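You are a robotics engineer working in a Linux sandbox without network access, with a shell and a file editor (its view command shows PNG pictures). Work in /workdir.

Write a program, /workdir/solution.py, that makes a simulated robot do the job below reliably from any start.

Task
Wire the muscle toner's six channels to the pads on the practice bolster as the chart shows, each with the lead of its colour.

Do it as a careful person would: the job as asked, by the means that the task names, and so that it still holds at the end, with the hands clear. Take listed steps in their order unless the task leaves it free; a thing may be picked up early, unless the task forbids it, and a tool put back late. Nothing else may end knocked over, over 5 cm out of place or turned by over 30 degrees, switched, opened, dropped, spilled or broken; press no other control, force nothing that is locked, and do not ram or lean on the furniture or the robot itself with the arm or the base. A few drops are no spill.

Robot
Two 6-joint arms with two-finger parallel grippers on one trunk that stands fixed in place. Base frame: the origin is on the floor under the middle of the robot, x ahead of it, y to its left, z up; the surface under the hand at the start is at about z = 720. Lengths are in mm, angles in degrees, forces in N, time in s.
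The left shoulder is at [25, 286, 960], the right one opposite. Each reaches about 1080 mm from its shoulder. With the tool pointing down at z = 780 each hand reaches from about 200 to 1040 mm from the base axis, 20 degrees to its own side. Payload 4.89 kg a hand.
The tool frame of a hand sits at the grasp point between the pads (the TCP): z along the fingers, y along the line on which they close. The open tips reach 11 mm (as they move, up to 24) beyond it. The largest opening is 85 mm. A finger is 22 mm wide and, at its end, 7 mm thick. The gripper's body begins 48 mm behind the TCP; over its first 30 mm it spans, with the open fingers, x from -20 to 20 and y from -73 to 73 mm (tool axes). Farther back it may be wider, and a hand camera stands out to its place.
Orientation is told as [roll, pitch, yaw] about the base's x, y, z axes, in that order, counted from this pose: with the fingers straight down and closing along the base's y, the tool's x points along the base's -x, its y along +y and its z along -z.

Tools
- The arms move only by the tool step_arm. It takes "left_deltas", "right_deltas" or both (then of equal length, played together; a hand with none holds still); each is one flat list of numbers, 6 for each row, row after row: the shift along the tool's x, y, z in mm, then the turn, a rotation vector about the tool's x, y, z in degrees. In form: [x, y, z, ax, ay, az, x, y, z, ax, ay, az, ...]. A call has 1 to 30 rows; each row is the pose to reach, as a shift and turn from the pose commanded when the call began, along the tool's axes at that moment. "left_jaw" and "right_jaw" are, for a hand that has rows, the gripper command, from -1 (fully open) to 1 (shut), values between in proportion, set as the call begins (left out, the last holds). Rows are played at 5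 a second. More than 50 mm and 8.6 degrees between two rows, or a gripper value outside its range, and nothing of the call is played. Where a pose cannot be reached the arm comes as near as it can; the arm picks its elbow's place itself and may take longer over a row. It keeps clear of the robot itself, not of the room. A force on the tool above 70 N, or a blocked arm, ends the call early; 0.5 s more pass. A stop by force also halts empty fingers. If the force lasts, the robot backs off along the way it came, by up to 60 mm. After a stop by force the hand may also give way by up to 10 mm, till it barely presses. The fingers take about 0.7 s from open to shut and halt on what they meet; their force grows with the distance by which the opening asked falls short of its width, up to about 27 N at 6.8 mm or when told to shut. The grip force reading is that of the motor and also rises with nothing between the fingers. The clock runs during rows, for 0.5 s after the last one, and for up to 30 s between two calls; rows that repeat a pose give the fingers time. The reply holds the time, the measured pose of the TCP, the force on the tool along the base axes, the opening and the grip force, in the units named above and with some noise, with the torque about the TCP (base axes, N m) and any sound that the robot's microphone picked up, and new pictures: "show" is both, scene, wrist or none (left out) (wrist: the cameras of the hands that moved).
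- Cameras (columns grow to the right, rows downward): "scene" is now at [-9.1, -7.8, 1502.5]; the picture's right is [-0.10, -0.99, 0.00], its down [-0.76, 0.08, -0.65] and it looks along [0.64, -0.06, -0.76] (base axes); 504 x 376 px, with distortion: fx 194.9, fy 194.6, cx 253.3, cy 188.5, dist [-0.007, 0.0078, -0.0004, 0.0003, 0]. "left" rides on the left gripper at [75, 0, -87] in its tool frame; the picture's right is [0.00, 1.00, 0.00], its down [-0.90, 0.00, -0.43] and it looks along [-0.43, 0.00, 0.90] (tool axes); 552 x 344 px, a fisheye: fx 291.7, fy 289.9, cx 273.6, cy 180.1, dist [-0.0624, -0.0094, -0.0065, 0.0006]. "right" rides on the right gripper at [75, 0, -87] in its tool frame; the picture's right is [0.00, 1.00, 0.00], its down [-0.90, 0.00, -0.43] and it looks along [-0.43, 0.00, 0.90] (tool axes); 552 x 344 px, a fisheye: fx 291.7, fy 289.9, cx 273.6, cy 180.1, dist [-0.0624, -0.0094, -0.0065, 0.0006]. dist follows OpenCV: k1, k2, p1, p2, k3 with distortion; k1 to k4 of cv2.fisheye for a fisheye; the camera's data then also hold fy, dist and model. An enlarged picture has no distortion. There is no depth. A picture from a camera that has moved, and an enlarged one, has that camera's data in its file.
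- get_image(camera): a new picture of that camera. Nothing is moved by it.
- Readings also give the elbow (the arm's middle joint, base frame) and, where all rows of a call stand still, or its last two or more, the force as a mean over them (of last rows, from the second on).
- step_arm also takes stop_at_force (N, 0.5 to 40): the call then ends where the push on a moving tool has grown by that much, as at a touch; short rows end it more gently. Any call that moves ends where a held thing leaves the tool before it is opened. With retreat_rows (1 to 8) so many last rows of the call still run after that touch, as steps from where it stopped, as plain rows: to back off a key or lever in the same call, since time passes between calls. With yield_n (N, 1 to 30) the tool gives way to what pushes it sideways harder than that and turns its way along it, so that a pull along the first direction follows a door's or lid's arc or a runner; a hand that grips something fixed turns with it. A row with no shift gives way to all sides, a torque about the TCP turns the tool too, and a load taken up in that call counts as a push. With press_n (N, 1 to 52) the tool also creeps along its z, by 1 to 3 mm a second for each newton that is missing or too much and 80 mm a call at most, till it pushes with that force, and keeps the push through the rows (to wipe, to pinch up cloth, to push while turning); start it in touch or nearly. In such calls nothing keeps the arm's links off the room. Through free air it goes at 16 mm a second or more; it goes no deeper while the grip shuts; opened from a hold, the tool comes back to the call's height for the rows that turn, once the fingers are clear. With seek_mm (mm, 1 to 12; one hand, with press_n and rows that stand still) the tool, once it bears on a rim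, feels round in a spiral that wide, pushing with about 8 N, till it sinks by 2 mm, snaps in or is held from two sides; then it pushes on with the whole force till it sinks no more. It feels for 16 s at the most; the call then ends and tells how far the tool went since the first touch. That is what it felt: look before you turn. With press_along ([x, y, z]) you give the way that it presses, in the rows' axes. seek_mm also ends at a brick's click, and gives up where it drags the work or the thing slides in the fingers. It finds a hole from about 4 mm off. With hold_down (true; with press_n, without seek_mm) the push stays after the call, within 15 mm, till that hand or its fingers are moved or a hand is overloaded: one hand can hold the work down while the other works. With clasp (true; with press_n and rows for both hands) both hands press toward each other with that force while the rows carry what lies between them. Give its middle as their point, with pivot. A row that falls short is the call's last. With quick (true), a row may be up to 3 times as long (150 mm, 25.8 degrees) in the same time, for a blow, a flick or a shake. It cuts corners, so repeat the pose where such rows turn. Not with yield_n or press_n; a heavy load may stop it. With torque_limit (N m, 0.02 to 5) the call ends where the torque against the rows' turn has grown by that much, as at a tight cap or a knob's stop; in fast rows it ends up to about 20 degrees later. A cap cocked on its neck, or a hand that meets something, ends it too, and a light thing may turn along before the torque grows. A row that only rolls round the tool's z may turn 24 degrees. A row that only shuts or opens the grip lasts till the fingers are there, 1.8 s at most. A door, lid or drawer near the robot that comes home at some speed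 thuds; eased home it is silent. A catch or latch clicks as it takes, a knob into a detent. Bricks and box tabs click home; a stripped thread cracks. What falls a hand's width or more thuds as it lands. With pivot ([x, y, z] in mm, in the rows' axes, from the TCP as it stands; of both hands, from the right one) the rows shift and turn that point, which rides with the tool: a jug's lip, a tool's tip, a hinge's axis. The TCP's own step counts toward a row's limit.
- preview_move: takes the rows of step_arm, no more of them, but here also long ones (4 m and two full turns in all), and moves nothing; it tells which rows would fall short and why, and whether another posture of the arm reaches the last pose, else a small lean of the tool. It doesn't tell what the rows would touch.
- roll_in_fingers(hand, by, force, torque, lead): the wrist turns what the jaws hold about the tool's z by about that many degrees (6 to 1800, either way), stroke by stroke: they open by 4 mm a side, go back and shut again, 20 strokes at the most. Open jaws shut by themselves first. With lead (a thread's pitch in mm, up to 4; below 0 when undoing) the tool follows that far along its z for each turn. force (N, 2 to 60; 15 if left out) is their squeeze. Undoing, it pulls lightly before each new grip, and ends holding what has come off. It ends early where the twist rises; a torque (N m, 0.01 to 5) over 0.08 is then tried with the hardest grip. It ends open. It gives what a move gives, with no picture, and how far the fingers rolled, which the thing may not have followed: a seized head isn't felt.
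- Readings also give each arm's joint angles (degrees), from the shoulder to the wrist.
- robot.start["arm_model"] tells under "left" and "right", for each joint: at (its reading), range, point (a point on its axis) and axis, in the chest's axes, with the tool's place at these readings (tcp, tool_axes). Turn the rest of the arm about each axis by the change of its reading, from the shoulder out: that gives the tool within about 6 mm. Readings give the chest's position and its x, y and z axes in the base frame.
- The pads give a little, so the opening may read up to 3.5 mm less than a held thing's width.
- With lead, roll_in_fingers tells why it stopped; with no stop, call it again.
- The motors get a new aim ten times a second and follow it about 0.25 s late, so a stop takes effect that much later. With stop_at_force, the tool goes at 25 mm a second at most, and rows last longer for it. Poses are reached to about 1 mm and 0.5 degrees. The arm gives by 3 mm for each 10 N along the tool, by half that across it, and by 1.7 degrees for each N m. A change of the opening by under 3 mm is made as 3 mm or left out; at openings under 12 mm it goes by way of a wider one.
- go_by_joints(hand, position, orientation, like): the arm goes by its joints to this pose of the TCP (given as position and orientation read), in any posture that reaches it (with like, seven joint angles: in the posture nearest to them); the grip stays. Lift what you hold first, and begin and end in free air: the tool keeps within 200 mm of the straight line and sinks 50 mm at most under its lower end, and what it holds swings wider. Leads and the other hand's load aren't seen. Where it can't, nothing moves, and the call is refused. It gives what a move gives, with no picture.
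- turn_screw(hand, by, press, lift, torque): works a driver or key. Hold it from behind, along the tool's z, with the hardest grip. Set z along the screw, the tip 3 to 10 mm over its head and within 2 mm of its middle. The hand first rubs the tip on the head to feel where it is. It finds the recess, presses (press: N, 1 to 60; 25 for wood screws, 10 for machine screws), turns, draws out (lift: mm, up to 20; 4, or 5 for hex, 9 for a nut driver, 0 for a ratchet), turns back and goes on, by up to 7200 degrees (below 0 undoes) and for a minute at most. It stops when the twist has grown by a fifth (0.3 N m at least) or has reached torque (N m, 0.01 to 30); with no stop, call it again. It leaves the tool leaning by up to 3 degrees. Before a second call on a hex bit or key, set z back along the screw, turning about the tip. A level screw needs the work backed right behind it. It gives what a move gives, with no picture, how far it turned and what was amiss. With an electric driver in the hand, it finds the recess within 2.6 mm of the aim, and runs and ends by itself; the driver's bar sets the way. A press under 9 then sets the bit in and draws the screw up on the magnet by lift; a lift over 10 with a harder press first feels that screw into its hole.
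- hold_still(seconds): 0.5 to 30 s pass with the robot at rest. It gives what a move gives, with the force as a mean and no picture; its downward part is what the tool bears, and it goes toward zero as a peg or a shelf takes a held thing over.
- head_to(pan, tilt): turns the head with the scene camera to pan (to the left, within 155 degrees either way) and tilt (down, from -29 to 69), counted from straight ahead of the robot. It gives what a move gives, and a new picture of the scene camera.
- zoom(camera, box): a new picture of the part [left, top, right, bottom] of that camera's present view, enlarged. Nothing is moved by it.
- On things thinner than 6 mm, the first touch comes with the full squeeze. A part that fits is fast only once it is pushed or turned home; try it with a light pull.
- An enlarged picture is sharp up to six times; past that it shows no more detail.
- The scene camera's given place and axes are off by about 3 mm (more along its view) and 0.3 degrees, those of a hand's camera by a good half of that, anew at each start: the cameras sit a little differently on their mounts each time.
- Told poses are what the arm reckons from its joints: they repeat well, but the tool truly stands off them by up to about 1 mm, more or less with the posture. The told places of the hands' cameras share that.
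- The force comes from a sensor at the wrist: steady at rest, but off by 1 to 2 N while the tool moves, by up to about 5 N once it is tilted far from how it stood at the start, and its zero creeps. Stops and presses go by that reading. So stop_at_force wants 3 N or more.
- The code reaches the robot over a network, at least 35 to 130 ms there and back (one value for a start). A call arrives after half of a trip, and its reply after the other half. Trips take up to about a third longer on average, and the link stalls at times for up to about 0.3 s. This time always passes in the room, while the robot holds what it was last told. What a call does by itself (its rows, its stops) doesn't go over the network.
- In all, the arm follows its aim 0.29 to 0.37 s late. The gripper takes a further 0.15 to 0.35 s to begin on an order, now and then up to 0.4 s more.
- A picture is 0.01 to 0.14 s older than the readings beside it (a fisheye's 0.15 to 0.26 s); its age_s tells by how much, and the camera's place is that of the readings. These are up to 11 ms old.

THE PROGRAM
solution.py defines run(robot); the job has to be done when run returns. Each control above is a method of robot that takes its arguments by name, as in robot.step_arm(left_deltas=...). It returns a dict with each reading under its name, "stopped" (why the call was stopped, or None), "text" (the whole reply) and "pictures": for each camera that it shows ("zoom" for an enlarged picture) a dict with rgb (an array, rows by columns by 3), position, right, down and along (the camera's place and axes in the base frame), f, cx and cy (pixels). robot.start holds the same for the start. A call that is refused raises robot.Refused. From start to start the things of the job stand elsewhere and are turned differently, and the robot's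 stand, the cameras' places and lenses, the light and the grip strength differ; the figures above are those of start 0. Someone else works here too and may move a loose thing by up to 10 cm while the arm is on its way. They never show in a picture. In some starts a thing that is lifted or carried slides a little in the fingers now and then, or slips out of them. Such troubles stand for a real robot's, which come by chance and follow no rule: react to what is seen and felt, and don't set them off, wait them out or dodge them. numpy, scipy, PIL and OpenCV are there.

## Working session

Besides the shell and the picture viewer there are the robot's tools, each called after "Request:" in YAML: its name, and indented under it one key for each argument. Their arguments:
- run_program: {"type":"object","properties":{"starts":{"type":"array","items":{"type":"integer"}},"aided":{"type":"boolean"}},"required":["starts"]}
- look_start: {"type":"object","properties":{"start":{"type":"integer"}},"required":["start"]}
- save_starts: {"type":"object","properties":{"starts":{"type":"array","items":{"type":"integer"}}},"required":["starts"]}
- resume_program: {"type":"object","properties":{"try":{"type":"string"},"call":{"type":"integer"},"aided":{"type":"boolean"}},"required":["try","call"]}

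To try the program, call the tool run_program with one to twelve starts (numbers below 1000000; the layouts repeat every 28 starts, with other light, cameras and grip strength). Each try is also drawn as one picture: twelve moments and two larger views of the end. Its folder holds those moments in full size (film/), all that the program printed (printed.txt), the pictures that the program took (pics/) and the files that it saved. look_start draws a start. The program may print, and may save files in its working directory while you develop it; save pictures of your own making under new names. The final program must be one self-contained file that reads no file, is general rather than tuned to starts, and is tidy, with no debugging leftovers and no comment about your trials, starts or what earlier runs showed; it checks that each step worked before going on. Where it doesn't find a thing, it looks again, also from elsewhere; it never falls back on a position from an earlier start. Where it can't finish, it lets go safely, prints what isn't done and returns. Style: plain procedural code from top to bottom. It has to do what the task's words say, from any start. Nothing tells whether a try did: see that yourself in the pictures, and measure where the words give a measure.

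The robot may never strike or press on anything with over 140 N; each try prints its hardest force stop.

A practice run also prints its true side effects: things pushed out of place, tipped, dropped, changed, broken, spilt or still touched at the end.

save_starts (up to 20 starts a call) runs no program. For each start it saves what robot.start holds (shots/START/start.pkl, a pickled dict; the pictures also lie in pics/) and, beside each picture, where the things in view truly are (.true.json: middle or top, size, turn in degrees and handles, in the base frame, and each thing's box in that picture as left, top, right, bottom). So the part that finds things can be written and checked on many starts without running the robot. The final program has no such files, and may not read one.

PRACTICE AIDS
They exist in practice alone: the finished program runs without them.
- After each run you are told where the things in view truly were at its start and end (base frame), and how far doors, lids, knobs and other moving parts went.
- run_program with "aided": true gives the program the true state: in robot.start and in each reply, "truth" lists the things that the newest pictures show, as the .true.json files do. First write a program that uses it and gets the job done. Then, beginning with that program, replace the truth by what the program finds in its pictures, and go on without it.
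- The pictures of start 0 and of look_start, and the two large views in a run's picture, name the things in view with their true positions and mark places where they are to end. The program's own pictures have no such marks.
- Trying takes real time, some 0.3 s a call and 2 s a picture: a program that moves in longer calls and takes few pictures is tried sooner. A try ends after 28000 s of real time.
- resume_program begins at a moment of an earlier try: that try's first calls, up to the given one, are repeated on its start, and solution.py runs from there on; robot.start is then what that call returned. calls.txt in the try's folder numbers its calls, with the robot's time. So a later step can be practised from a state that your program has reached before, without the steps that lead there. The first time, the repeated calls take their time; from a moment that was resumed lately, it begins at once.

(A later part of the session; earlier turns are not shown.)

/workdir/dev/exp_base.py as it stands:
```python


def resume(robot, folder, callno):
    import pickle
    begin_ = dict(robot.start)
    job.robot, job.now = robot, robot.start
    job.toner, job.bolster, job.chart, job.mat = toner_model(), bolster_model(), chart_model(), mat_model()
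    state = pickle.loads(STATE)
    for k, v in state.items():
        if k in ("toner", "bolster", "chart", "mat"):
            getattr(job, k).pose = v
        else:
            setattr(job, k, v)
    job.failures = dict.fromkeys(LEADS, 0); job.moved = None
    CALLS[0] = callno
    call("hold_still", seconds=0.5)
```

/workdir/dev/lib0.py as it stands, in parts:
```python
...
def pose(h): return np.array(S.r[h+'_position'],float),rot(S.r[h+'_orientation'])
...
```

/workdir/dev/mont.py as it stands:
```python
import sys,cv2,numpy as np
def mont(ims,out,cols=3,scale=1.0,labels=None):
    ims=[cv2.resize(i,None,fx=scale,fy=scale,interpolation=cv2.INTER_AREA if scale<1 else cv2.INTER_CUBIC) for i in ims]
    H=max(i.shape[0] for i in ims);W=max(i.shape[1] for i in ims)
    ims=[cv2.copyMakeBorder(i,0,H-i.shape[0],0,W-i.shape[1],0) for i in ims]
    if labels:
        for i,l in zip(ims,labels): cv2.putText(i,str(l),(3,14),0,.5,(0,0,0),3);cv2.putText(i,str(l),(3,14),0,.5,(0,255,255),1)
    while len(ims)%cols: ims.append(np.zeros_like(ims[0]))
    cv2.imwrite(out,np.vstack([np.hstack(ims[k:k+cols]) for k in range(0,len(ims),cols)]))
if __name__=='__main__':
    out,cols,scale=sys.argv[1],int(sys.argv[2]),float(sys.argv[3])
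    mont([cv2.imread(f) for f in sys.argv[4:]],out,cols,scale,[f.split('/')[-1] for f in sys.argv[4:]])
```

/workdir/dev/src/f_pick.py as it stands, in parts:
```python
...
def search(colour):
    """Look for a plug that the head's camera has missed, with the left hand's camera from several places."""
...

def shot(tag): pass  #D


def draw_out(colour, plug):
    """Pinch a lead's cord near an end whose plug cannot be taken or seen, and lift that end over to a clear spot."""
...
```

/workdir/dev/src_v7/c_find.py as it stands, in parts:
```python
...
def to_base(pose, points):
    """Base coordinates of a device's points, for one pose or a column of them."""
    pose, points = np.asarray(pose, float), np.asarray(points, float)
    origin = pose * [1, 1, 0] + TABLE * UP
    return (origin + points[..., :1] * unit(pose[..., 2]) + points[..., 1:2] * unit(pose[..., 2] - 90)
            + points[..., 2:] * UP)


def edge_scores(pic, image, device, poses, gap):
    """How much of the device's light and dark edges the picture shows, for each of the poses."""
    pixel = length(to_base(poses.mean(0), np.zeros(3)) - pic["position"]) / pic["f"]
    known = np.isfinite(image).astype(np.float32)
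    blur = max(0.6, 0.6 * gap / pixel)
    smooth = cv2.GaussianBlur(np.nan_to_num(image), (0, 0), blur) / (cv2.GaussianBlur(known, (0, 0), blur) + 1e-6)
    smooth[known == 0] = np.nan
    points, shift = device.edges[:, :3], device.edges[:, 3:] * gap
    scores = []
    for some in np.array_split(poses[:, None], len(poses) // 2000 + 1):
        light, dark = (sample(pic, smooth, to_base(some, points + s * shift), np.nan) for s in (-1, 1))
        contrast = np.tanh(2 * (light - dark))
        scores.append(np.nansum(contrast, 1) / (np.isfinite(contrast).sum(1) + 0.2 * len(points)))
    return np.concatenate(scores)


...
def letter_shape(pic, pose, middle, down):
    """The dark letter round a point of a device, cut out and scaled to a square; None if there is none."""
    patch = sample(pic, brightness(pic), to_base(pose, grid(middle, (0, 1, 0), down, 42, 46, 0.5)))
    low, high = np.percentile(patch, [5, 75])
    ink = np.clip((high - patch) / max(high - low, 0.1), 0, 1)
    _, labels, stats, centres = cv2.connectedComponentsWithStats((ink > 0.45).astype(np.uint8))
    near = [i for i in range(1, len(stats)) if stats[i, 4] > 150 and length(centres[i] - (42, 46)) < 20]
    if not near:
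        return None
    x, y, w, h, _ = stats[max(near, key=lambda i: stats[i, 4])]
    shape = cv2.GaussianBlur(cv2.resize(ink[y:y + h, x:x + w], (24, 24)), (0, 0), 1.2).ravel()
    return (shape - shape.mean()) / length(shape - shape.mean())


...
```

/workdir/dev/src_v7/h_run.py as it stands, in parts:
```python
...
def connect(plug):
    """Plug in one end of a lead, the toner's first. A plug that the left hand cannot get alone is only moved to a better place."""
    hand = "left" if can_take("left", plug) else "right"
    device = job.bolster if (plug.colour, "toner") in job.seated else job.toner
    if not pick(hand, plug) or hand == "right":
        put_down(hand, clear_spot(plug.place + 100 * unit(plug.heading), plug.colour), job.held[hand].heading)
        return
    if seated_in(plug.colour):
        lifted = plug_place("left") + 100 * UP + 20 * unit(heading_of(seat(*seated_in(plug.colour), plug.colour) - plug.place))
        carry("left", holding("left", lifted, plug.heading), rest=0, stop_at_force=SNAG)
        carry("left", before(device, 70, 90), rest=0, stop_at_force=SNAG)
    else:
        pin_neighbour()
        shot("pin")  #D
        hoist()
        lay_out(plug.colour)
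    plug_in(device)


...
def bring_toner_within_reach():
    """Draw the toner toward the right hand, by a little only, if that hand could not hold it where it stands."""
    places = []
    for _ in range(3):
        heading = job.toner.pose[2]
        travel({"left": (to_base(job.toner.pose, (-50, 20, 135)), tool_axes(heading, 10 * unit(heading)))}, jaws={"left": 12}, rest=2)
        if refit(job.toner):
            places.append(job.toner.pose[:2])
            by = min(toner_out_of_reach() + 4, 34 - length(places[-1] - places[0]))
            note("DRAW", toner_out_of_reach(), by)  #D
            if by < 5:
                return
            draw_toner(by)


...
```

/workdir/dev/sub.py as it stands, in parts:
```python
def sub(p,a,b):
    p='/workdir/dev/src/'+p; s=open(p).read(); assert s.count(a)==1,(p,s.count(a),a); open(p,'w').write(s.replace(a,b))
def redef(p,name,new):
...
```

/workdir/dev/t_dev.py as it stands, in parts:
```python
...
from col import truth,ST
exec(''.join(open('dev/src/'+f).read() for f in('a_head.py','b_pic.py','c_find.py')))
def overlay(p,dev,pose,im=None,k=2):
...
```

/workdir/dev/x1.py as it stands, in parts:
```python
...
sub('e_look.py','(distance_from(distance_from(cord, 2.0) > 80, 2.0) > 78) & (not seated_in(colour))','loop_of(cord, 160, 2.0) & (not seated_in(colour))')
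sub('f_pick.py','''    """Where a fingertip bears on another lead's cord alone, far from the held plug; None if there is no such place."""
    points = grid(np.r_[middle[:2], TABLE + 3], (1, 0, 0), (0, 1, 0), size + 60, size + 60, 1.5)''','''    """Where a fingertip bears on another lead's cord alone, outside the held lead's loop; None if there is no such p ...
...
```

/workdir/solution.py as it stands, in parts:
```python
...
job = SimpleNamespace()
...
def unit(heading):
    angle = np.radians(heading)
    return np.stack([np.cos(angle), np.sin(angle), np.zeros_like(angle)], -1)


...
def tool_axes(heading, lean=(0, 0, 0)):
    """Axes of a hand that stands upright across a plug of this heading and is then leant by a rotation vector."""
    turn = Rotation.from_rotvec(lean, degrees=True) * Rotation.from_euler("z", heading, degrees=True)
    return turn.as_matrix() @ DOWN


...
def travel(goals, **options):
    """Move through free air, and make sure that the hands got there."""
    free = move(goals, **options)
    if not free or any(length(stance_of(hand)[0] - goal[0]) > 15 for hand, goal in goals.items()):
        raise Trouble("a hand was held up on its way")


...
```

```bash
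cd /workdir && cat > /tmp/e.py <<'EOF'
import sys,re; sys.path.insert(0,'/workdir/dev')
from sub import *
sub('c_find.py','points, shift = device.edges[:, :3], device.edges[:, 3:] * gap','points, across = device.edges[:, :3], device.edges[:, 3:] * gap')
sub('c_find.py','points + s * shift), np.nan) for s in (-1, 1))','points + side * across), np.nan) for side in (-1, 1))')
sub('c_find.py','_, labels, stats, centres = cv2.connectedComponentsWithStats((ink > 0.45).astype(np.uint8))','stats, centres = cv2.connectedComponentsWithStats((ink > 0.45).astype(np.uint8))[2:]')
sub('h_run.py','''    """Plug in one end of a lead, the toner's first. A plug that the left hand cannot get alone is only moved to a better place."""''',
'''    """Plug in one end of a lead, the toner's first.

    A plug that only the right hand reaches, or that comes up with another cord, is just moved to a better place.
    """''')
sub('h_run.py','''        heading = job.toner.pose[2]
        travel({"left": (to_base(job.toner.pose, (-50, 20, 135)), tool_axes(heading, 10 * unit(heading)))}, jaws={"left": 12}, rest=2)
''','''        axes = tool_axes(job.toner.pose[2], 10 * unit(job.toner.pose[2]))
        travel({"left": (to_base(job.toner.pose, (-50, 20, 135)), axes)}, jaws={"left": 12}, rest=2)
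''')
sub('f_pick.py','''def shot(tag): pass  #D


''','''def shot(tag): pass  #D
''')
EOF
python /tmp/e.py && dev/build.sh final && python - <<'EOF'
import re
s=open('/workdir/solution.py').read()
print(re.findall(r'\n\n\n\n+',s), [m.group(0) for m in re.finditer(r'[^\n]\n(?:\n)?(def|class) \w+',s) if not re.search(r'# .*\n\n$',s[:m.end()-len(m.group(0).split('\n')[-1])])])
EOF
awk 'length>124{print FNR": "length": "$0}' solution.py; sed -n 1,75p solution.py; grep -n '^#\|"""' solution.py | wc -l; grep -n -i "start\b\|trial\|earlier\|tried\|debug" solution.py
```

```text
1461 solution.py
[] []
682: 125:         inside = cv2.warpAffine(np.ones(tile["rgb"].shape[:2], np.uint8), warp, (width, height), flags=cv2.INTER_NEAREST) > 0
733: 128:     return {colour: {other: 4 * (loops[colour] & loops[other]).sum() for other in LEADS if other != colour} for colour in LEADS}
803: 125:             return seen, min((-5, -2, -8, 1, -11), key=lambda along: clutter(pic, masks, seen, along) + abs(along + 5) / 400)
903: 125:     """Where a fingertip bears on another lead's cord alone, outside the held lead's loop; None if there is no such place."""
1135: 125:     grip.offset = (front - position) @ axes + (BARREL * cos + RADIUS * sin + raised, 0, RADIUS * cos - BARREL * sin - raised)
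1261: 126:     job.held["left"] = SimpleNamespace(colour=colour, heading=job.toner.pose[2], offset=np.array([-7.0, 0, 19]), thickness=10)
1312: 125:         hindrance = sum(5 * max(job.wiring[colour][1] - job.wiring[other][0] - 2, 0) for other in colours if other != colour)
1346: 127:         lifted = plug_place("left") + 100 * UP + 20 * unit(heading_of(seat(*seated_in(plug.colour), plug.colour) - plug.place))
"""Wire the muscle toner's six channels to the bolster's pads as the chart shows.

Lengths are in mm, angles in degrees, forces in N. A heading is an angle about the vertical from the base's x.
"""
from types import SimpleNamespace

import cv2
import numpy as np
from scipy.optimize import linear_sum_assignment
from scipy.spatial.transform import Rotation

TABLE = 720.0
UP = np.array([0.0, 0.0, 1.0])
DOWN = np.diag([-1.0, 1.0, -1.0])
HANDS = ("left", "right")
JOINTS = [0, 1, 3, 4, 5, 6]

# A plug lies along its heading: cone, barrel, pin. Its place is the middle of the barrel.
RADIUS, BARREL, TIP = 6.0, 14.0, 26.0
LEAD_LENGTH = 660.0

LEADS = {"red": (185, 61, 47), "blue": (68, 108, 170), "yellow": (215, 177, 52),
         "green": (88, 155, 84), "purple": (140, 94, 162), "orange": (215, 120, 45)}
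GLARING_YELLOW = (238, 226, 122)
WOOD = (195, 152, 110)
# What else is seen: wood, grey and skin tones anywhere, the mat away from bare wood, the panel on the toner.
BACKGROUNDS = [WOOD, (115, 82, 50), (200, 198, 192), (205, 150, 115)]
MAT_TONES = [(175, 200, 165), (95, 112, 80)]
PANEL = (50, 72, 85)

WORK_MIDDLE = np.array([780.0, 50.0, TABLE])
PARKING = {"left": ([430.0, 440.0, 980.0], -45), "right": ([400.0, -560.0, 980.0], -160)}
# The left hand leaves the right arm room to work as long as its y is above this.
CLEAR_OF_RIGHT_ARM = -240.0
# The table's front and right edges in the mat's frame, and how far back a hand keeps clear of the counter behind it.
TABLE_FRONT, TABLE_RIGHT, TABLE_BACK = -25.0, 595.0, 700.0

HOLDING_FORCE, PUSHING_FORCE, PINNING_FORCE = 50.0, 45.0, 12.0
# A pull that tells of a caught cord.
SNAG = 6.0
ATTEMPTS = 12

# The nearly shut fingers end this far beyond the TCP.
FINGERTIP = 24.0
FINGERS_IN_VIEW = np.array([(222, 200), (328, 200), (338, 258), (390, 264), (525, 344), (25, 344), (160, 264), (212, 258)])
# Balls (x, y, z, radius in the tool's frame) that wrap a hand.
HAND_SHAPE = np.array([(0, side * y, z, r) for side in (-1, 1) for y, z, r in ((10, 12, 11), (18, -15, 16), (42, -55, 22))]
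                      + [(0, 0, -90, 45), (0, 0, -150, 45), (0, 0, -230, 60), (75, 0, -95, 32)], float)

job = SimpleNamespace()


class Trouble(Exception):
    """A step has not worked."""


def unit(heading):
    angle = np.radians(heading)
    return np.stack([np.cos(angle), np.sin(angle), np.zeros_like(angle)], -1)


def heading_of(vector):
    return np.degrees(np.arctan2(vector[1], vector[0]))


def wrap(angle):
    return (angle + 180.0) % 360.0 - 180.0


def length(vector):
    return np.linalg.norm(vector, axis=-1)


# ---------------------------------------------------------------- pictures

122
189:def edge(start, end, dark_side, count):
191:    return [np.r_[point, dark_side] for point in np.linspace(start, end, count)]
431:    start = job.robot.start
432:    model, chest, turn = start["arm_model"][hand], np.array(start["chest position"]), np.array(start["chest axes"])
490:    """Start and end (position, lean, heading) of a straight move, turning the way that the last joint allows."""
493:    start, end = np.r_[here, lean_and_heading(now)], np.r_[position, lean_and_heading(axes)]
494:    end[6] = start[6] + turn + wrap(end[6] - start[6] - turn)
495:    return start, end
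511:        for hand, (start, end) in courses.items():
513:            ways = start + (end - start) * np.r_[part, [1.0] * rest * int(part[-1] == 1)][:, None]
851:    start = stance_of(hand)[0]
854:        back = start - stance_of(hand)[0]
1402:    job.robot, job.now = robot, robot.start
```

Request:
run_program:
  starts: [20,21,22,23,24]

```text
start 20: the program ran to its end; ended at 1603 s after 751 calls; force stops 0; side effects: none; picture: runs/053_start20/film.png
truly, at the start (base frame, mm): red toner lead middle [652.0, -213.0, 723.0]; red toner plug middle [501.0, -88.0, 726.0], turned 51.0 degrees; red toner plug middle [535.0, -142.0, 726.0], turned 51.0 degrees; blue toner lead middle [752.0, -462.0, 723.0]; blue toner plug middle [599.0, -340.0, 726.0], turned 55.0 degrees; blue toner plug middle [627.0, -385.0, 726.0], turned 56.0 degrees; yellow toner lead middle [795.0, -301.0, 723.0]; yellow toner plug middle [666.0, -144.0, 726.0], turned 41.0 degrees; yellow toner plug middle [692.0, -207.0, 726.0], turned 49.0 degrees; green toner lead middle [586.0, -366.0, 722.0]; green toner plug middle [462.0, -208.0, 726.0], turned 47.0 degrees; green toner plug middle [492.0, -264.0, 726.0], turned 47.0 degrees; purple toner lead middle [751.0, -303.0, 723.0]; purple toner plug middle [620.0, -154.0, 726.0], turned 40.0 degrees; purple toner plug middle [641.0, -208.0, 726.0], turned 45.0 degrees; orange toner lead middle [738.0, -401.0, 723.0]
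truly, at the end (base frame, mm): red toner lead middle [779.0, 307.0, 742.0]; red toner plug middle [696.0, 122.0, 776.0], turned -135.0 degrees; blue toner lead middle [755.0, 289.0, 740.0]; blue toner plug middle [763.0, 185.0, 776.0], turned -137.0 degrees; yellow toner lead middle [704.0, 276.0, 745.0]; yellow toner plug middle [628.0, 60.0, 776.0], turned -137.0 degrees; green toner lead middle [741.0, 259.0, 732.0]; green toner plug middle [729.0, 154.0, 776.0], turned -137.0 degrees; purple toner lead middle [633.0, 238.0, 737.0]; purple toner plug middle [595.0, 28.0, 776.0], turned -137.0 degrees; orange toner lead middle [629.0, 234.0, 734.0]; orange toner plug middle [850.0, 240.0, 756.0], turned -134.0 degrees; orange toner plug middle [662.0, 90.0, 776.0], turned -137.0 degrees
Setback: a hand was held up on its way.
Setback: the orange lead has slipped out of the fingers.
All six channels are wired as the chart shows.

start 21: the program ran to its end; ended at 1435 s after 654 calls; force stops 0; side effects: none; picture: runs/053_start21/film.png
truly, at the start (base frame, mm): red toner lead middle [616.0, -240.0, 724.0]; red toner plug middle [475.0, -103.0, 726.0], turned 46.0 degrees; red toner plug middle [504.0, -161.0, 726.0], turned 46.0 degrees; blue toner lead middle [735.0, -384.0, 723.0]; blue toner plug middle [552.0, -305.0, 726.0], turned 64.0 degrees; blue toner plug middle [589.0, -369.0, 726.0], turned 76.0 degrees; yellow toner lead middle [861.0, -294.0, 722.0]; yellow toner plug middle [685.0, -197.0, 726.0], turned 64.0 degrees; yellow toner plug middle [729.0, -242.0, 726.0], turned 64.0 degrees; green toner lead middle [550.0, -387.0, 721.0]; green toner plug middle [478.0, -199.0, 726.0], turned 23.0 degrees; green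 toner plug middle [482.0, -263.0, 726.0], turned 23.0 degrees; purple toner lead middle [730.0, -260.0, 723.0]; purple toner plug middle [577.0, -138.0, 726.0], turned 54.0 degrees; purple toner plug middle [613.0, -191.0, 726.0], turned 54.0 degrees; orange toner lead middle [692.0, -379.0, 723.0]
truly, at the end (base frame, mm): red toner lead middle [804.0, 302.0, 745.0]; red toner plug middle [700.0, 117.0, 776.0], turned -133.0 degrees; blue toner lead middle [759.0, 340.0, 730.0]; blue toner plug middle [768.0, 179.0, 776.0], turned -137.0 degrees; yellow toner lead middle [717.0, 274.0, 746.0]; yellow toner plug middle [959.0, 323.0, 756.0], turned -141.0 degrees; yellow toner plug middle [631.0, 56.0, 776.0], turned -140.0 degrees; green toner lead middle [755.0, 261.0, 734.0]; green toner plug middle [925.0, 297.0, 756.0], turned -141.0 degrees; green toner plug middle [734.0, 148.0, 776.0], turned -138.0 degrees; purple toner lead middle [694.0, 212.0, 758.0]; purple toner plug middle [892.0, 270.0, 756.0], turned -141.0 degrees; purple toner plug middle [596.0, 27.0, 776.0], turned -138.0 degrees; orange toner lead middle [656.0, 267.0, 720.0]; orange toner plug middle [666.0, 87.0, 776.0], turned -138.0 degrees; orange toner plug middle [859.0, 242.0, 756.0], turned -140.0 degrees
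All six channels are wired as the chart shows.

start 22: the program ran to its end; ended at 1355 s after 634 calls; force stops 0; side effects: none; picture: runs/053_start22/film.png
truly, at the start (base frame, mm): red toner lead middle [677.0, -251.0, 724.0]; red toner plug middle [531.0, -117.0, 726.0], turned 49.0 degrees; red toner plug middle [562.0, -173.0, 726.0], turned 49.0 degrees; blue toner lead middle [609.0, -321.0, 722.0]; blue toner plug middle [488.0, -160.0, 726.0], turned 40.0 degrees; blue toner plug middle [510.0, -220.0, 726.0], turned 40.0 degrees; yellow toner lead middle [790.0, -270.0, 722.0]; yellow toner plug middle [637.0, -139.0, 726.0], turned 52.0 degrees; yellow toner plug middle [672.0, -193.0, 726.0], turned 52.0 degrees; green toner lead middle [670.0, -492.0, 722.0]; green toner plug middle [550.0, -331.0, 726.0], turned 39.0 degrees; green toner plug middle [572.0, -391.0, 726.0], turned 39.0 degrees; purple toner lead middle [737.0, -311.0, 722.0]; purple toner plug middle [609.0, -156.0, 726.0], turned 42.0 degrees; purple toner plug middle [633.0, -216.0, 726.0], turned 45.0 degrees; orange toner lead middle [758.0, -386.0, 723.0]
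truly, at the end (base frame, mm): red toner lead middle [796.0, 298.0, 743.0]; red toner plug middle [696.0, 114.0, 776.0], turned -133.0 degrees; blue toner lead middle [783.0, 299.0, 732.0]; blue toner plug middle [961.0, 365.0, 756.0], turned -135.0 degrees; blue toner plug middle [759.0, 180.0, 776.0], turned -134.0 degrees; yellow toner lead middle [686.0, 273.0, 741.0]; yellow toner plug middle [930.0, 334.0, 756.0], turned -134.0 degrees; yellow toner plug middle [632.0, 48.0, 776.0], turned -132.0 degrees; green toner lead middle [746.0, 271.0, 738.0]; green toner plug middle [900.0, 304.0, 756.0], turned -135.0 degrees; green toner plug middle [727.0, 147.0, 776.0], turned -133.0 degrees; purple toner lead middle [642.0, 221.0, 742.0]; purple toner plug middle [870.0, 273.0, 756.0], turned -135.0 degrees; purple toner plug middle [600.0, 14.0, 776.0], turned 46.0 degrees; orange toner lead middle [671.0, 192.0, 748.0]; orange toner plug middle [839.0, 243.0, 756.0], turned -134.0 degrees
All six channels are wired as the chart shows.

start 23: the program ran to its end; ended at 1485 s after 688 calls; force stops 1, the hardest at 70 N; side effects: none; picture: runs/053_start23/film.png
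truly, at the start (base frame, mm): red toner lead middle [753.0, -277.0, 723.0]; red toner plug middle [609.0, -133.0, 726.0], turned 44.0 degrees; red toner plug middle [644.0, -195.0, 726.0], turned 40.0 degrees; blue toner lead middle [691.0, -335.0, 722.0]; blue toner plug middle [549.0, -193.0, 726.0], turned 48.0 degrees; blue toner plug middle [579.0, -249.0, 726.0], turned 48.0 degrees; yellow toner lead middle [813.0, -238.0, 722.0]; yellow toner plug middle [677.0, -89.0, 726.0], turned 45.0 degrees; yellow toner plug middle [705.0, -147.0, 726.0], turned 45.0 degrees; green toner lead middle [719.0, -471.0, 722.0]; green toner plug middle [597.0, -311.0, 726.0], turned 40.0 degrees; green toner plug middle [620.0, -371.0, 726.0], turned 40.0 degrees; purple toner lead middle [776.0, -272.0, 723.0]; purple toner plug middle [656.0, -112.0, 726.0], turned 47.0 degrees; purple toner plug middle [685.0, -164.0, 726.0], turned 30.0 degrees; orange toner lead middle [694.0, -276.0, 722.0]
truly, at the end (base frame, mm): red toner lead middle [784.0, 347.0, 735.0]; red toner plug middle [737.0, 149.0, 776.0], turned -126.0 degrees; blue toner lead middle [835.0, 352.0, 736.0]; blue toner plug middle [792.0, 223.0, 776.0], turned -126.0 degrees; yellow toner lead middle [743.0, 284.0, 750.0]; yellow toner plug middle [682.0, 75.0, 776.0], turned -126.0 degrees; green toner lead middle [770.0, 291.0, 733.0]; green toner plug middle [764.0, 186.0, 776.0], turned -127.0 degrees; purple toner lead middle [679.0, 266.0, 735.0]; purple toner plug middle [654.0, 39.0, 776.0], turned -127.0 degrees; purple toner plug middle [911.0, 320.0, 756.0], turned -135.0 degrees; orange toner lead middle [705.0, 230.0, 746.0]; orange toner plug middle [881.0, 289.0, 756.0], turned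 -135.0 degrees; orange toner plug middle [709.0, 113.0, 776.0], turned -127.0 degrees
Setback: the left hand was held up on its way.
All six channels are wired as the chart shows.

start 24: the program ran to its end; ended at 1510 s after 711 calls; force stops 0; side effects: toner blue lead a on the floor; toner blue lead b on the floor; picture: runs/053_start24/film.png
truly, at the start (base frame, mm): red toner lead middle [675.0, -347.0, 722.0]; red toner plug middle [543.0, -196.0, 726.0], turned 44.0 degrees; red toner plug middle [569.0, -253.0, 726.0], turned 44.0 degrees; blue toner lead middle [605.0, -317.0, 726.0]; blue toner plug middle [433.0, -228.0, 726.0], turned 67.0 degrees; blue toner plug middle [480.0, -271.0, 726.0], turned 67.0 degrees; yellow toner lead middle [751.0, -316.0, 722.0]; yellow toner plug middle [614.0, -168.0, 726.0], turned 49.0 degrees; yellow toner plug middle [644.0, -223.0, 726.0], turned 49.0 degrees; green toner lead middle [707.0, -507.0, 727.0]; green toner plug middle [538.0, -409.0, 728.0], turned 46.0 degrees; green toner plug middle [578.0, -446.0, 726.0], turned 64.0 degrees; purple toner lead middle [712.0, -339.0, 722.0]; purple toner plug middle [576.0, -190.0, 726.0], turned 45.0 degrees; purple toner plug middle [604.0, -247.0, 726.0], turned 45.0 degrees; orange toner lead middle [678.0, -437.0, 723.0]
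truly, at the end (base frame, mm): red toner lead middle [743.0, 267.0, 735.0]; red toner plug middle [679.0, 64.0, 776.0], turned -131.0 degrees; blue toner lead middle [241.0, -383.0, 4.0]; yellow toner lead middle [687.0, 223.0, 743.0]; yellow toner plug middle [619.0, -6.0, 776.0], turned -131.0 degrees; green toner lead middle [715.0, 208.0, 734.0]; green toner plug middle [710.0, 98.0, 776.0], turned -131.0 degrees; purple toner lead middle [618.0, 184.0, 741.0]; purple toner plug middle [851.0, 232.0, 756.0], turned -135.0 degrees; purple toner plug middle [588.0, -40.0, 776.0], turned -131.0 degrees; orange toner lead middle [606.0, 197.0, 729.0]; orange toner plug middle [821.0, 202.0, 756.0], turned 44.0 degrees; orange toner plug middle [650.0, 29.0, 776.0], turned 49.0 degrees
truly, parts that move: reception desk till top drawer slides from 0 (shut) to 368 (open) mm: 0 at the start, 0 to 0 on the way, 0 at the end
Setback: the blue lead is not seen where it can be taken.
Setback: the blue lead is not seen where it can be taken.
Setback: the blue lead is not seen where it can be taken.
Setback: the blue lead is not seen where it can be taken.
Setback: the blue lead is not seen where it can be taken.
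Setback: the blue lead is not seen where it can be taken.
Setback: the blue lead is not seen where it can be taken.
Setback: the blue lead is not seen where it can be taken.
Setback: the blue lead is not seen where it can be taken.
Setback: the blue lead is not seen where it can be taken.
Setback: the blue lead is not seen where it can be taken.
Setback: the blue lead is not seen where it can be taken.
Not done: the blue lead is not in the toner; the blue lead is not in the bolster.
```

View /workdir/runs/053_start24/film.png

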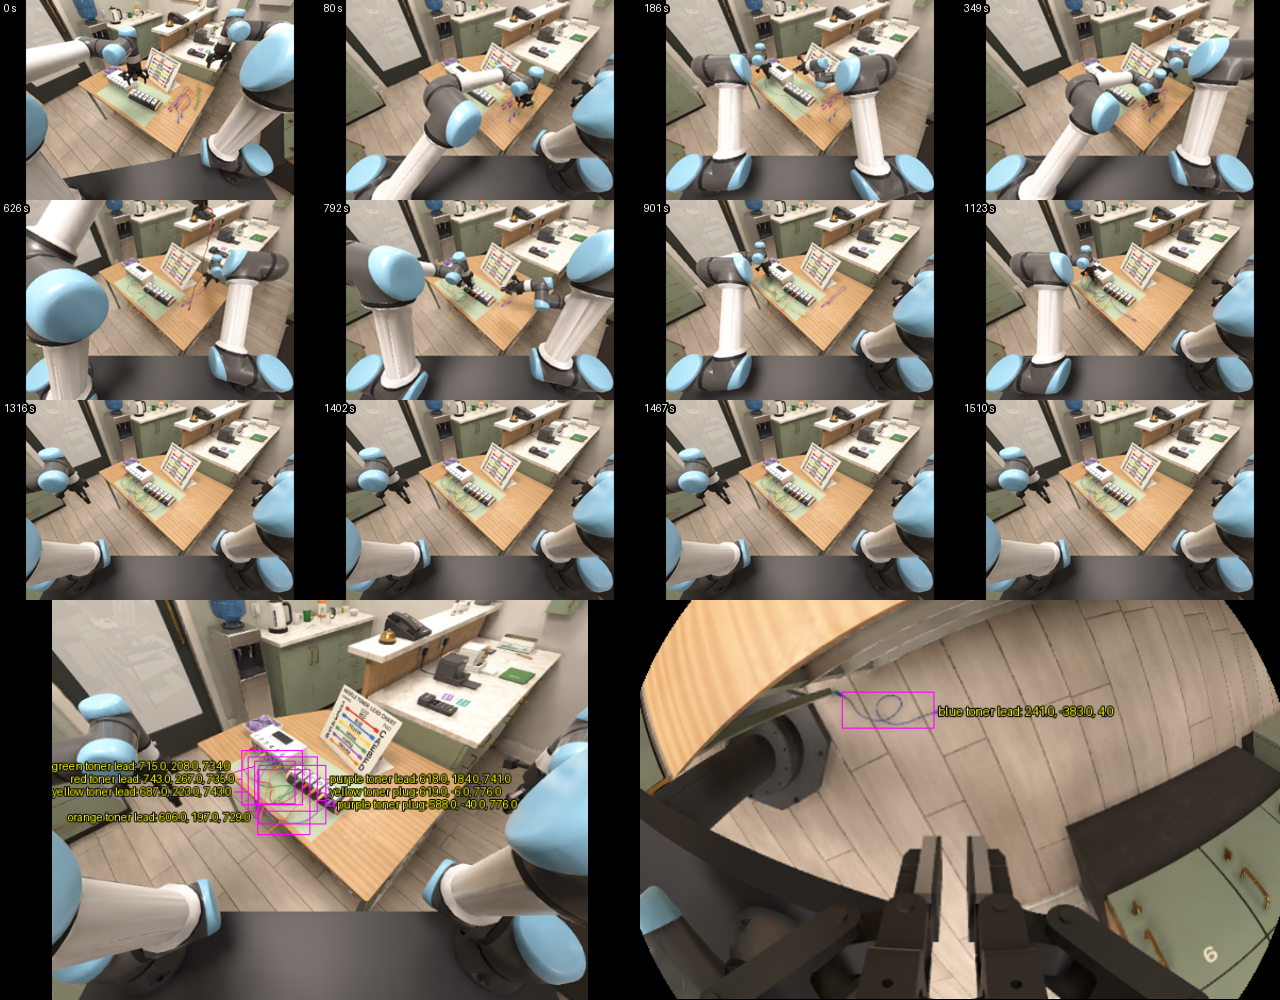

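```bash
cd /workdir; ls runs/053_start24 runs/053_start24/film; ls runs/053_start24/pics/*.png | head -70 | xargs -n1 basename | tr '\n' ' '; head -110 runs/053_start24/calls.txt | cut -c1-170
```

```text
runs/053_start24:
calls.txt
film
film.png
pics
printed.txt
solution.py

runs/053_start24/film:
00_0s.png
01_80s.png
02_186s.png
03_349s.png
04_626s.png
05_792s.png
06_901s.png
07_1123s.png
08_1316s.png
09_1402s.png
10_1467s.png
11_1510s.png
000_left.png 000_right.png 000_scene.png 002_scene.png 003_zoom.png 004_zoom.png 005_zoom.png 007_zoom.png 008_scene.png 009_zoom.png 010_zoom.png 011_zoom.png 012_zoom.png 013_zoom.png 019_right.png 040_scene.png 041_zoom.png 042_zoom.png 043_zoom.png 044_zoom.png 045_zoom.png 049_left.png 063_right.png 085_left.png 087_scene.png 088_zoom.png 090_left.png 092_left.png 093_zoom.png 102_left.png 103_zoom.png 118_scene.png 119_zoom.png 120_zoom.png 121_zoom.png 122_zoom.png 123_zoom.png 126_left.png 139_left.png 142_left.png 143_zoom.png 151_left.png 152_zoom.png 166_scene.png 167_zoom.png 168_zoom.png 169_zoom.png 170_zoom.png 171_zoom.png 174_left.png 187_right.png 204_left.png 207_scene.png 208_zoom.png 210_left.png 212_left.png 213_zoom.png 221_left.png 222_zoom.png 234_scene.png 235_zoom.png 236_zoom.png 237_zoom.png 238_zoom.png 239_zoom.png 242_left.png 254_left.png 256_left.png 257_zoom.png 265_left.png 1 4.9 s step_arm
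2 6.1 s head_to
3 6.2 s zoom
4 9.1 s zoom
5 12.0 s zoom
6 14.5 s zoom
7 15.1 s get_image
8 15.2 s zoom
9 15.4 s zoom
10 15.5 s zoom
11 15.7 s zoom
12 15.9 s zoom
13 26.9 s step_arm
14 31.5 s step_arm
15 33.1 s step_arm
16 33.3 s get_image
17 34.9 s step_arm
18 36.5 s step_arm
19 38.4 s step_arm
20 39.9 s step_arm
21 40.9 s step_arm
22 43.1 s step_arm
23 45.2 s step_arm
24 50.8 s step_arm
25 52.0 s step_arm
26 53.7 s step_arm
27 55.6 s step_arm
28 57.2 s step_arm
29 58.6 s step_arm
30 63.2 s step_arm
31 67.6 s step_arm
32 67.7 s get_image
33 67.8 s zoom
34 67.9 s zoom
35 68.1 s zoom
36 68.2 s zoom
37 68.3 s zoom
38 79.6 s step_arm
39 81.2 s step_arm
40 81.3 s get_image
41 83.0 s step_arm
42 84.3 s step_arm
43 86.3 s step_arm
44 87.8 s step_arm
45 88.8 s step_arm
46 90.8 s step_arm
47 92.7 s step_arm
48 96.8 s step_arm
49 102.8 s step_arm
50 104.4 s step_arm
51 104.5 s get_image
52 106.6 s step_arm
53 108.3 s step_arm
54 110.5 s step_arm
55 114.5 s step_arm
56 129.4 s step_arm
57 134.7 s step_arm
58 139.7 s step_arm
59 145.4 s step_arm
60 146.8 s step_arm
61 152.8 s step_arm
62 159.1 s step_arm
63 162.1 s step_arm
64 167.3 s step_arm
65 170.9 s step_arm
66 171.0 s get_image
67 175.9 s step_arm
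68 176.1 s get_image
69 176.2 s zoom
70 178.2 s step_arm
71 178.3 s get_image
72 181.0 s step_arm
73 181.1 s get_image
74 181.2 s zoom
75 186.4 s step_arm
76 189.0 s step_arm
77 190.8 s step_arm
78 192.9 s step_arm
79 195.1 s step_arm
80 198.9 s step_arm
81 199.1 s get_image
82 199.2 s zoom
83 200.4 s step_arm
84 201.6 s step_arm
85 206.0 s step_arm
86 207.2 s step_arm
87 208.4 s step_arm
88 209.6 s step_arm
89 210.7 s step_arm
90 212.7 s step_arm
91 214.3 s step_arm
92 216.6 s step_arm
93 218.2 s step_arm
94 223.3 s step_arm
95 223.4 s get_image
96 223.5 s zoom
97 223.7 s zoom
98 223.8 s zoom
99 223.9 s zoom
100 224.0 s zoom
101 233.4 s step_arm
102 235.0 s step_arm
103 235.1 s get_image
104 236.7 s step_arm
105 238.1 s step_arm
106 240.1 s step_arm
107 241.7 s step_arm
108 242.8 s step_arm
109 244.8 s step_arm
110 246.8 s step_arm
```

```bash
cd /workdir && P=runs/053_start24/pics; python dev/mont.py v/a.png 3 1.0 $P/009_zoom.png $P/041_zoom.png $P/119_zoom.png $P/012_zoom.png $P/044_zoom.png $P/122_zoom.png $P/019_right.png $P/049_left.png $P/063_right.png; python -c "
import cv2;print(cv2.imread('v/a.png').shape)"
```

```text
(1128, 1656, 3)
```

View /workdir/v/a.png

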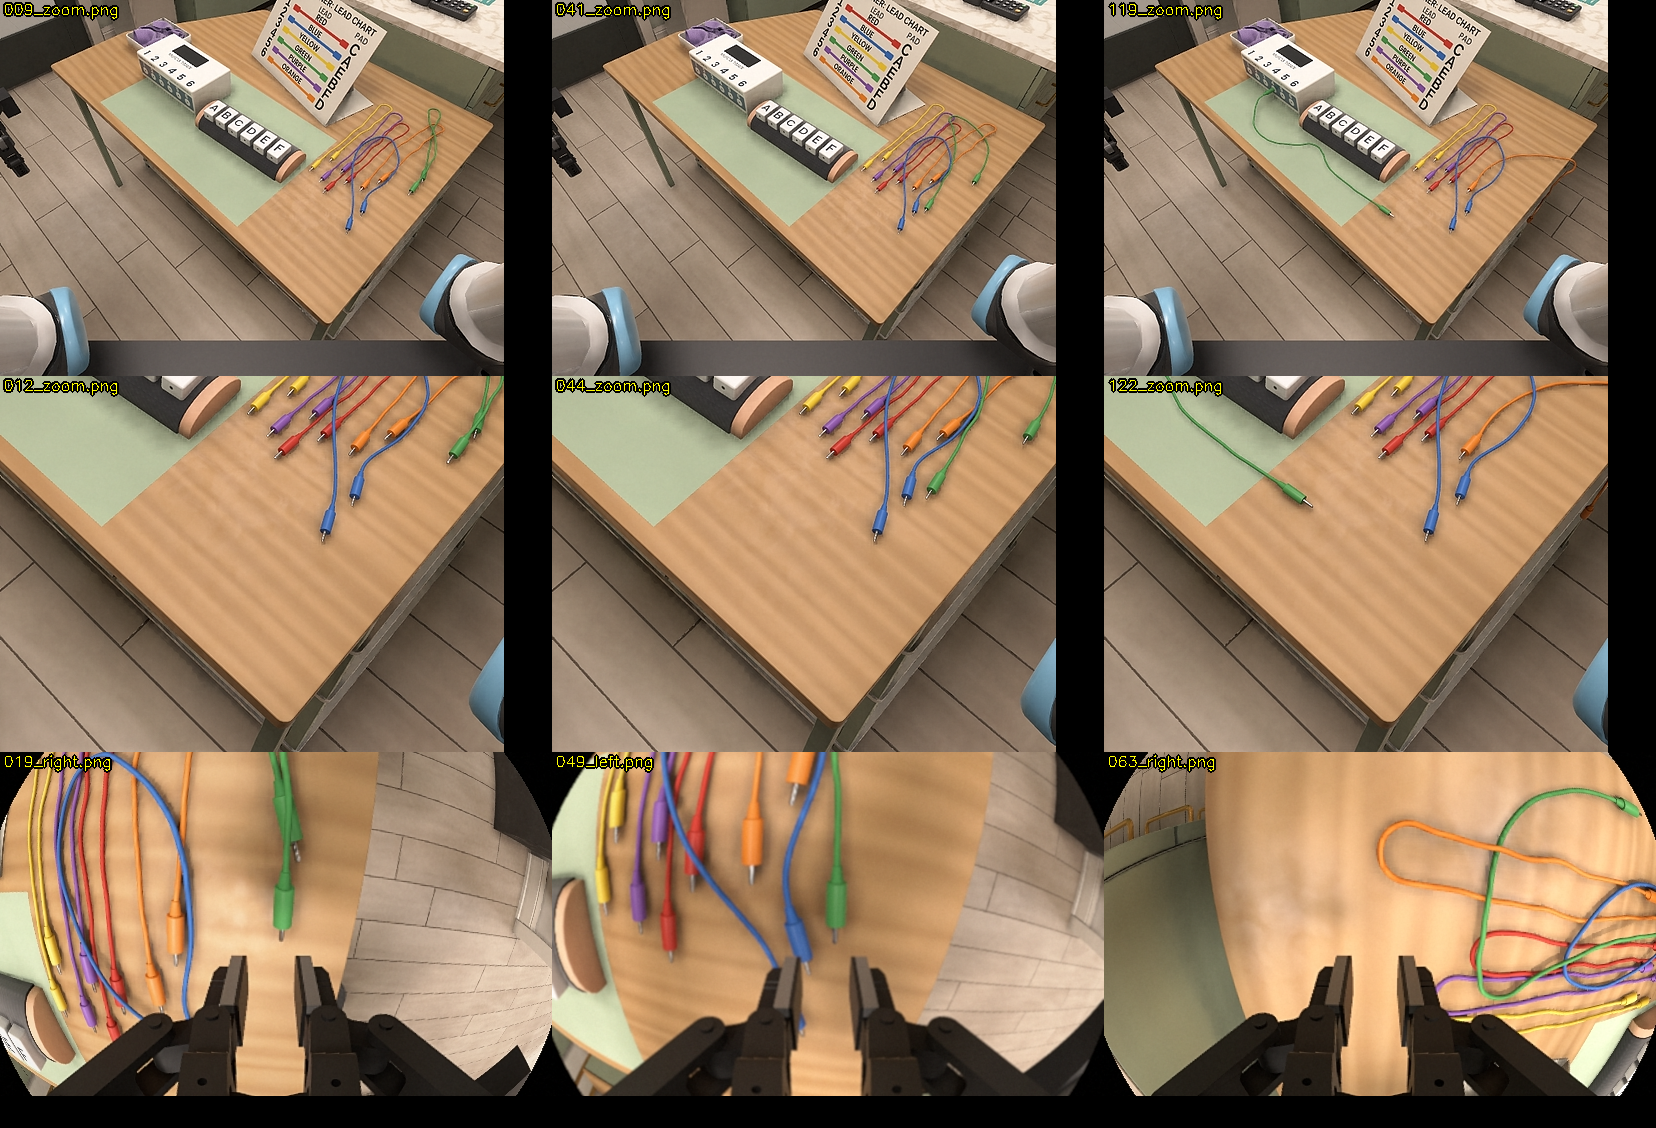

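```bash
cd /workdir && P=runs/053_start24/pics; python dev/mont.py v/a.png 3 1.0 $P/013_zoom.png $P/045_zoom.png $P/171_zoom.png $P/167_zoom.png $P/174_left.png $P/187_right.png $P/207_scene.png $P/235_zoom.png $P/239_zoom.png; sed -n 136,170p runs/053_start24/calls.txt
```

```text
136 309.7 s step_arm
137 313.6 s step_arm
138 313.7 s get_image
139 313.8 s zoom
140 314.0 s zoom
141 314.1 s zoom
142 314.2 s zoom
143 314.4 s zoom
144 325.9 s step_arm
145 327.4 s step_arm
146 327.6 s get_image
147 329.7 s step_arm
148 331.1 s step_arm
149 333.0 s step_arm
150 334.5 s step_arm
151 335.5 s step_arm
152 337.5 s step_arm
153 339.5 s step_arm
154 343.4 s step_arm
155 349.4 s step_arm
156 351.0 s step_arm
157 351.1 s get_image
158 353.2 s step_arm
159 354.8 s step_arm
160 357.0 s step_arm
161 360.5 s step_arm
162 374.7 s step_arm
163 380.0 s step_arm
164 384.9 s step_arm
165 392.4 s step_arm
166 393.8 s step_arm
167 399.8 s step_arm
168 405.2 s step_arm
169 408.2 s step_arm
170 413.0 s step_arm
```

View /workdir/v/a.png

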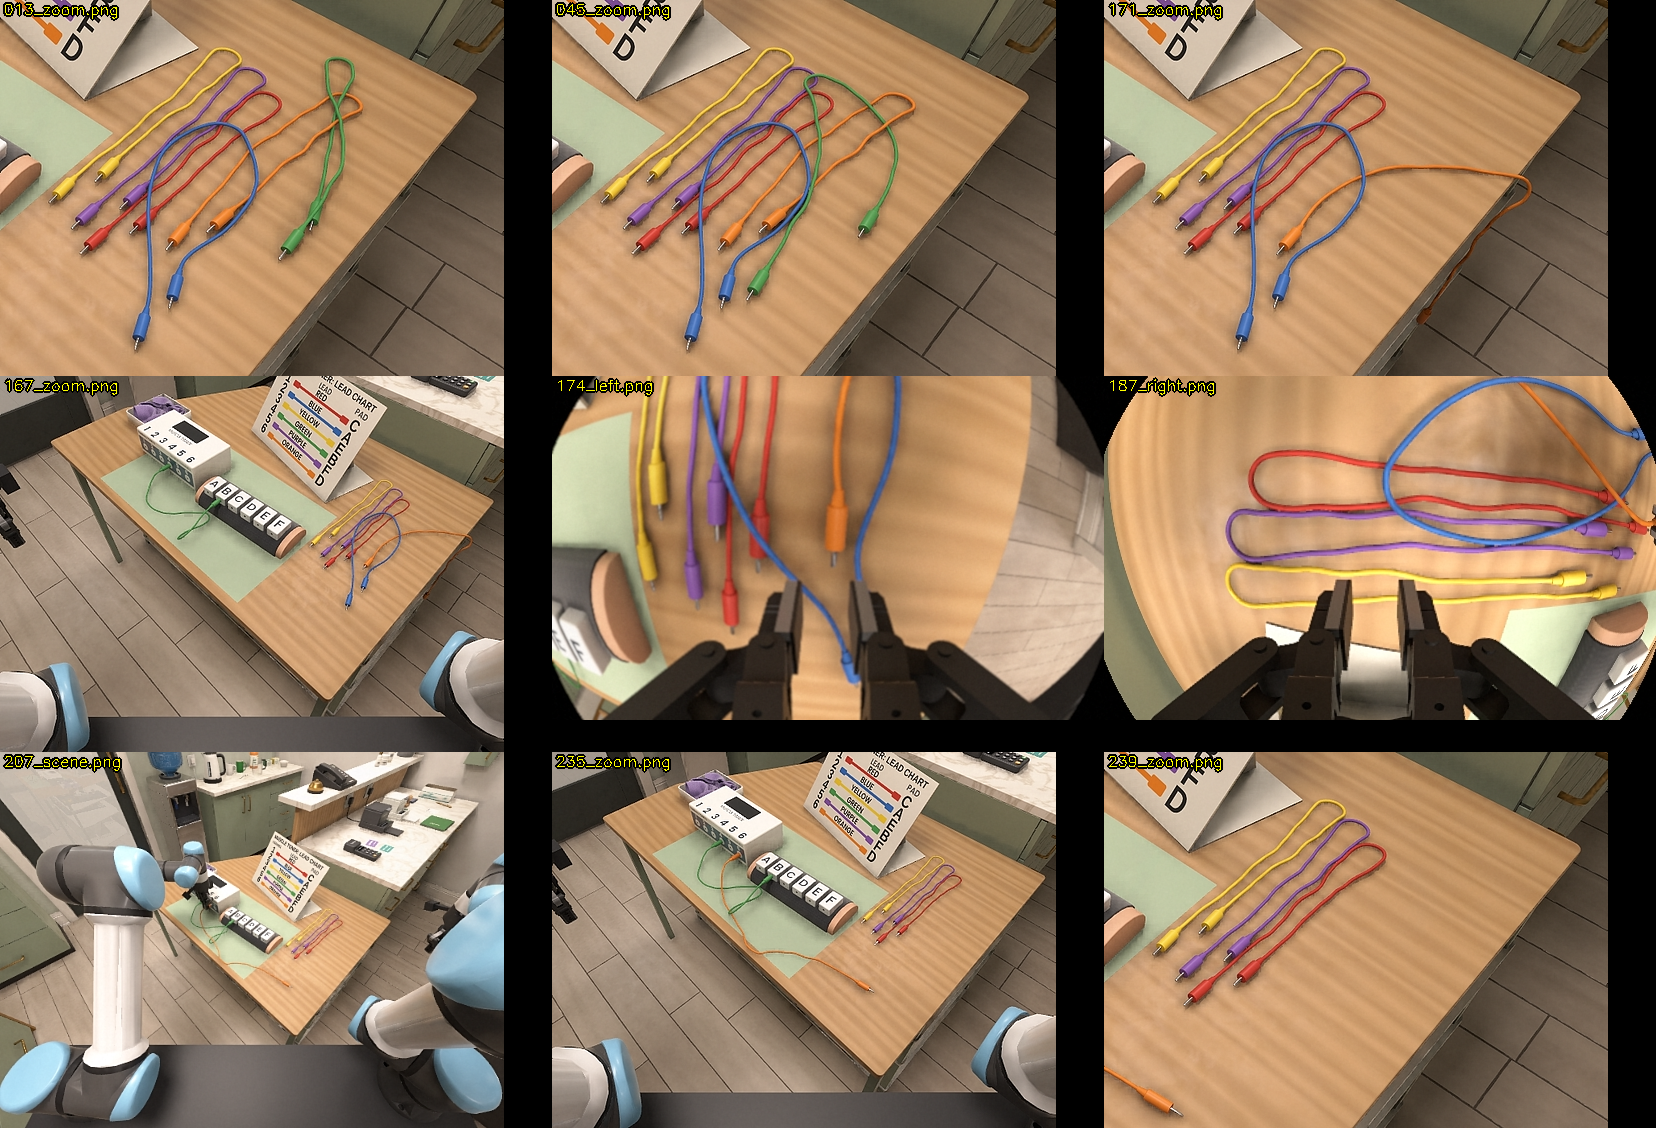

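```bash
cd /workdir && cp solution.py dev/final_v1.py; cat dev/exp.sh; ls dev/*.py | tr '\n' ' '; ls -t dev/x_* dev/exp* 2>/dev/null | head -3; cat dev/hv.py; cat dev/mont.py
```

```text
#!/bin/bash
# exp.sh FILE TRY CALL
cd /workdir; python - "$@" <<'P'
import sys,glob,pickle
f,t,c=sys.argv[1],sys.argv[2],int(sys.argv[3])
exec(open('dev/lib.py').read())
st=None
with open(f'runs/{t}/state.pkl','rb') as h:
    while True:
        try: n,s=pickle.load(h)
        except EOFError: break
        if n<=c+1: st=s
s=int(t.split('start')[1]); 
try: setup(s)
except Exception: setup(0)
st['arms']=job.arms
out=''.join(open(x).read() for x in sorted(glob.glob('dev/src/[a-z]_*.py')))+'\nSTATE=%r\nCALLNO=%d\n'%(pickle.dumps(st),c)+open('dev/exp_base.py').read()+open(f).read()
open('solution.py','w').write(out)
P
dev/col.py dev/e1.py dev/e10.py dev/e11.py dev/e12.py dev/e13.py dev/e14.py dev/e15.py dev/e16.py dev/e17.py dev/e18.py dev/e19.py dev/e2.py dev/e20.py dev/e3.py dev/e4.py dev/e5.py dev/e6.py dev/e7.py dev/e8.py dev/e9.py dev/e_task_v1b.py dev/exp_base.py dev/final_v1.py dev/geo.py dev/heaps.py dev/hv.py dev/kin.py dev/lib.py dev/lib0.py dev/mont.py dev/pushes.py dev/stats.py dev/sub.py dev/t_cal.py dev/t_cg2.py dev/t_chart.py dev/t_chart2.py dev/t_chartgap.py dev/t_col.py dev/t_dev.py dev/t_far.py dev/t_fit.py dev/t_fit2.py dev/t_front.py dev/t_hold.py dev/t_hold2.py dev/t_hook.py dev/t_land.py dev/t_lay.py dev/t_mat.py dev/t_n.py dev/t_nb.py dev/t_or.py dev/t_or2.py dev/t_order.py dev/t_pin.py dev/t_pin2.py dev/t_plug.py dev/t_push.py dev/t_reach.py dev/t_sw.py dev/t_tilt.py dev/t_top.py dev/t_v.py dev/tv.py dev/x.py dev/x1.py dev/z.py dev/exp_base.py
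dev/exp0.sh
dev/exp.sh
exec(open('/workdir/dev/lib.py').read())
setup(1); ims=[]; lab=[]
cols=int(sys.argv[1]); step=float(sys.argv[2])
for a in sys.argv[3:]:
    r,*sel=a.split(':')
    fs=sorted(glob.glob(f'/workdir/runs/{r}/view_*.pkl'),key=lambda f:int(f.split('_')[-1][:-4]))
    if sel: fs=[fs[int(i)] for i in sel[0].split(',')]
    for f in fs:
        p=loadview(f); im=topview(p,None,(330,330),(620,800),step)
        ims.append(im); lab.append(r+' '+f.split('_')[-1][:-4])
mont(ims,'/workdir/v/a.png',cols,1,lab)
import sys,cv2,numpy as np
def mont(ims,out,cols=3,scale=1.0,labels=None):
    ims=[cv2.resize(i,None,fx=scale,fy=scale,interpolation=cv2.INTER_AREA if scale<1 else cv2.INTER_CUBIC) for i in ims]
    H=max(i.shape[0] for i in ims);W=max(i.shape[1] for i in ims)
    ims=[cv2.copyMakeBorder(i,0,H-i.shape[0],0,W-i.shape[1],0) for i in ims]
    if labels:
        for i,l in zip(ims,labels): cv2.putText(i,str(l),(3,14),0,.5,(0,0,0),3);cv2.putText(i,str(l),(3,14),0,.5,(0,255,255),1)
    while len(ims)%cols: ims.append(np.zeros_like(ims[0]))
    cv2.imwrite(out,np.vstack([np.hstack(ims[k:k+cols]) for k in range(0,len(ims),cols)]))
if __name__=='__main__':
    out,cols,scale=sys.argv[1],int(sys.argv[2]),float(sys.argv[3])
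    mont([cv2.imread(f) for f in sys.argv[4:]],out,cols,scale,[f.split('/')[-1] for f in sys.argv[4:]])
```

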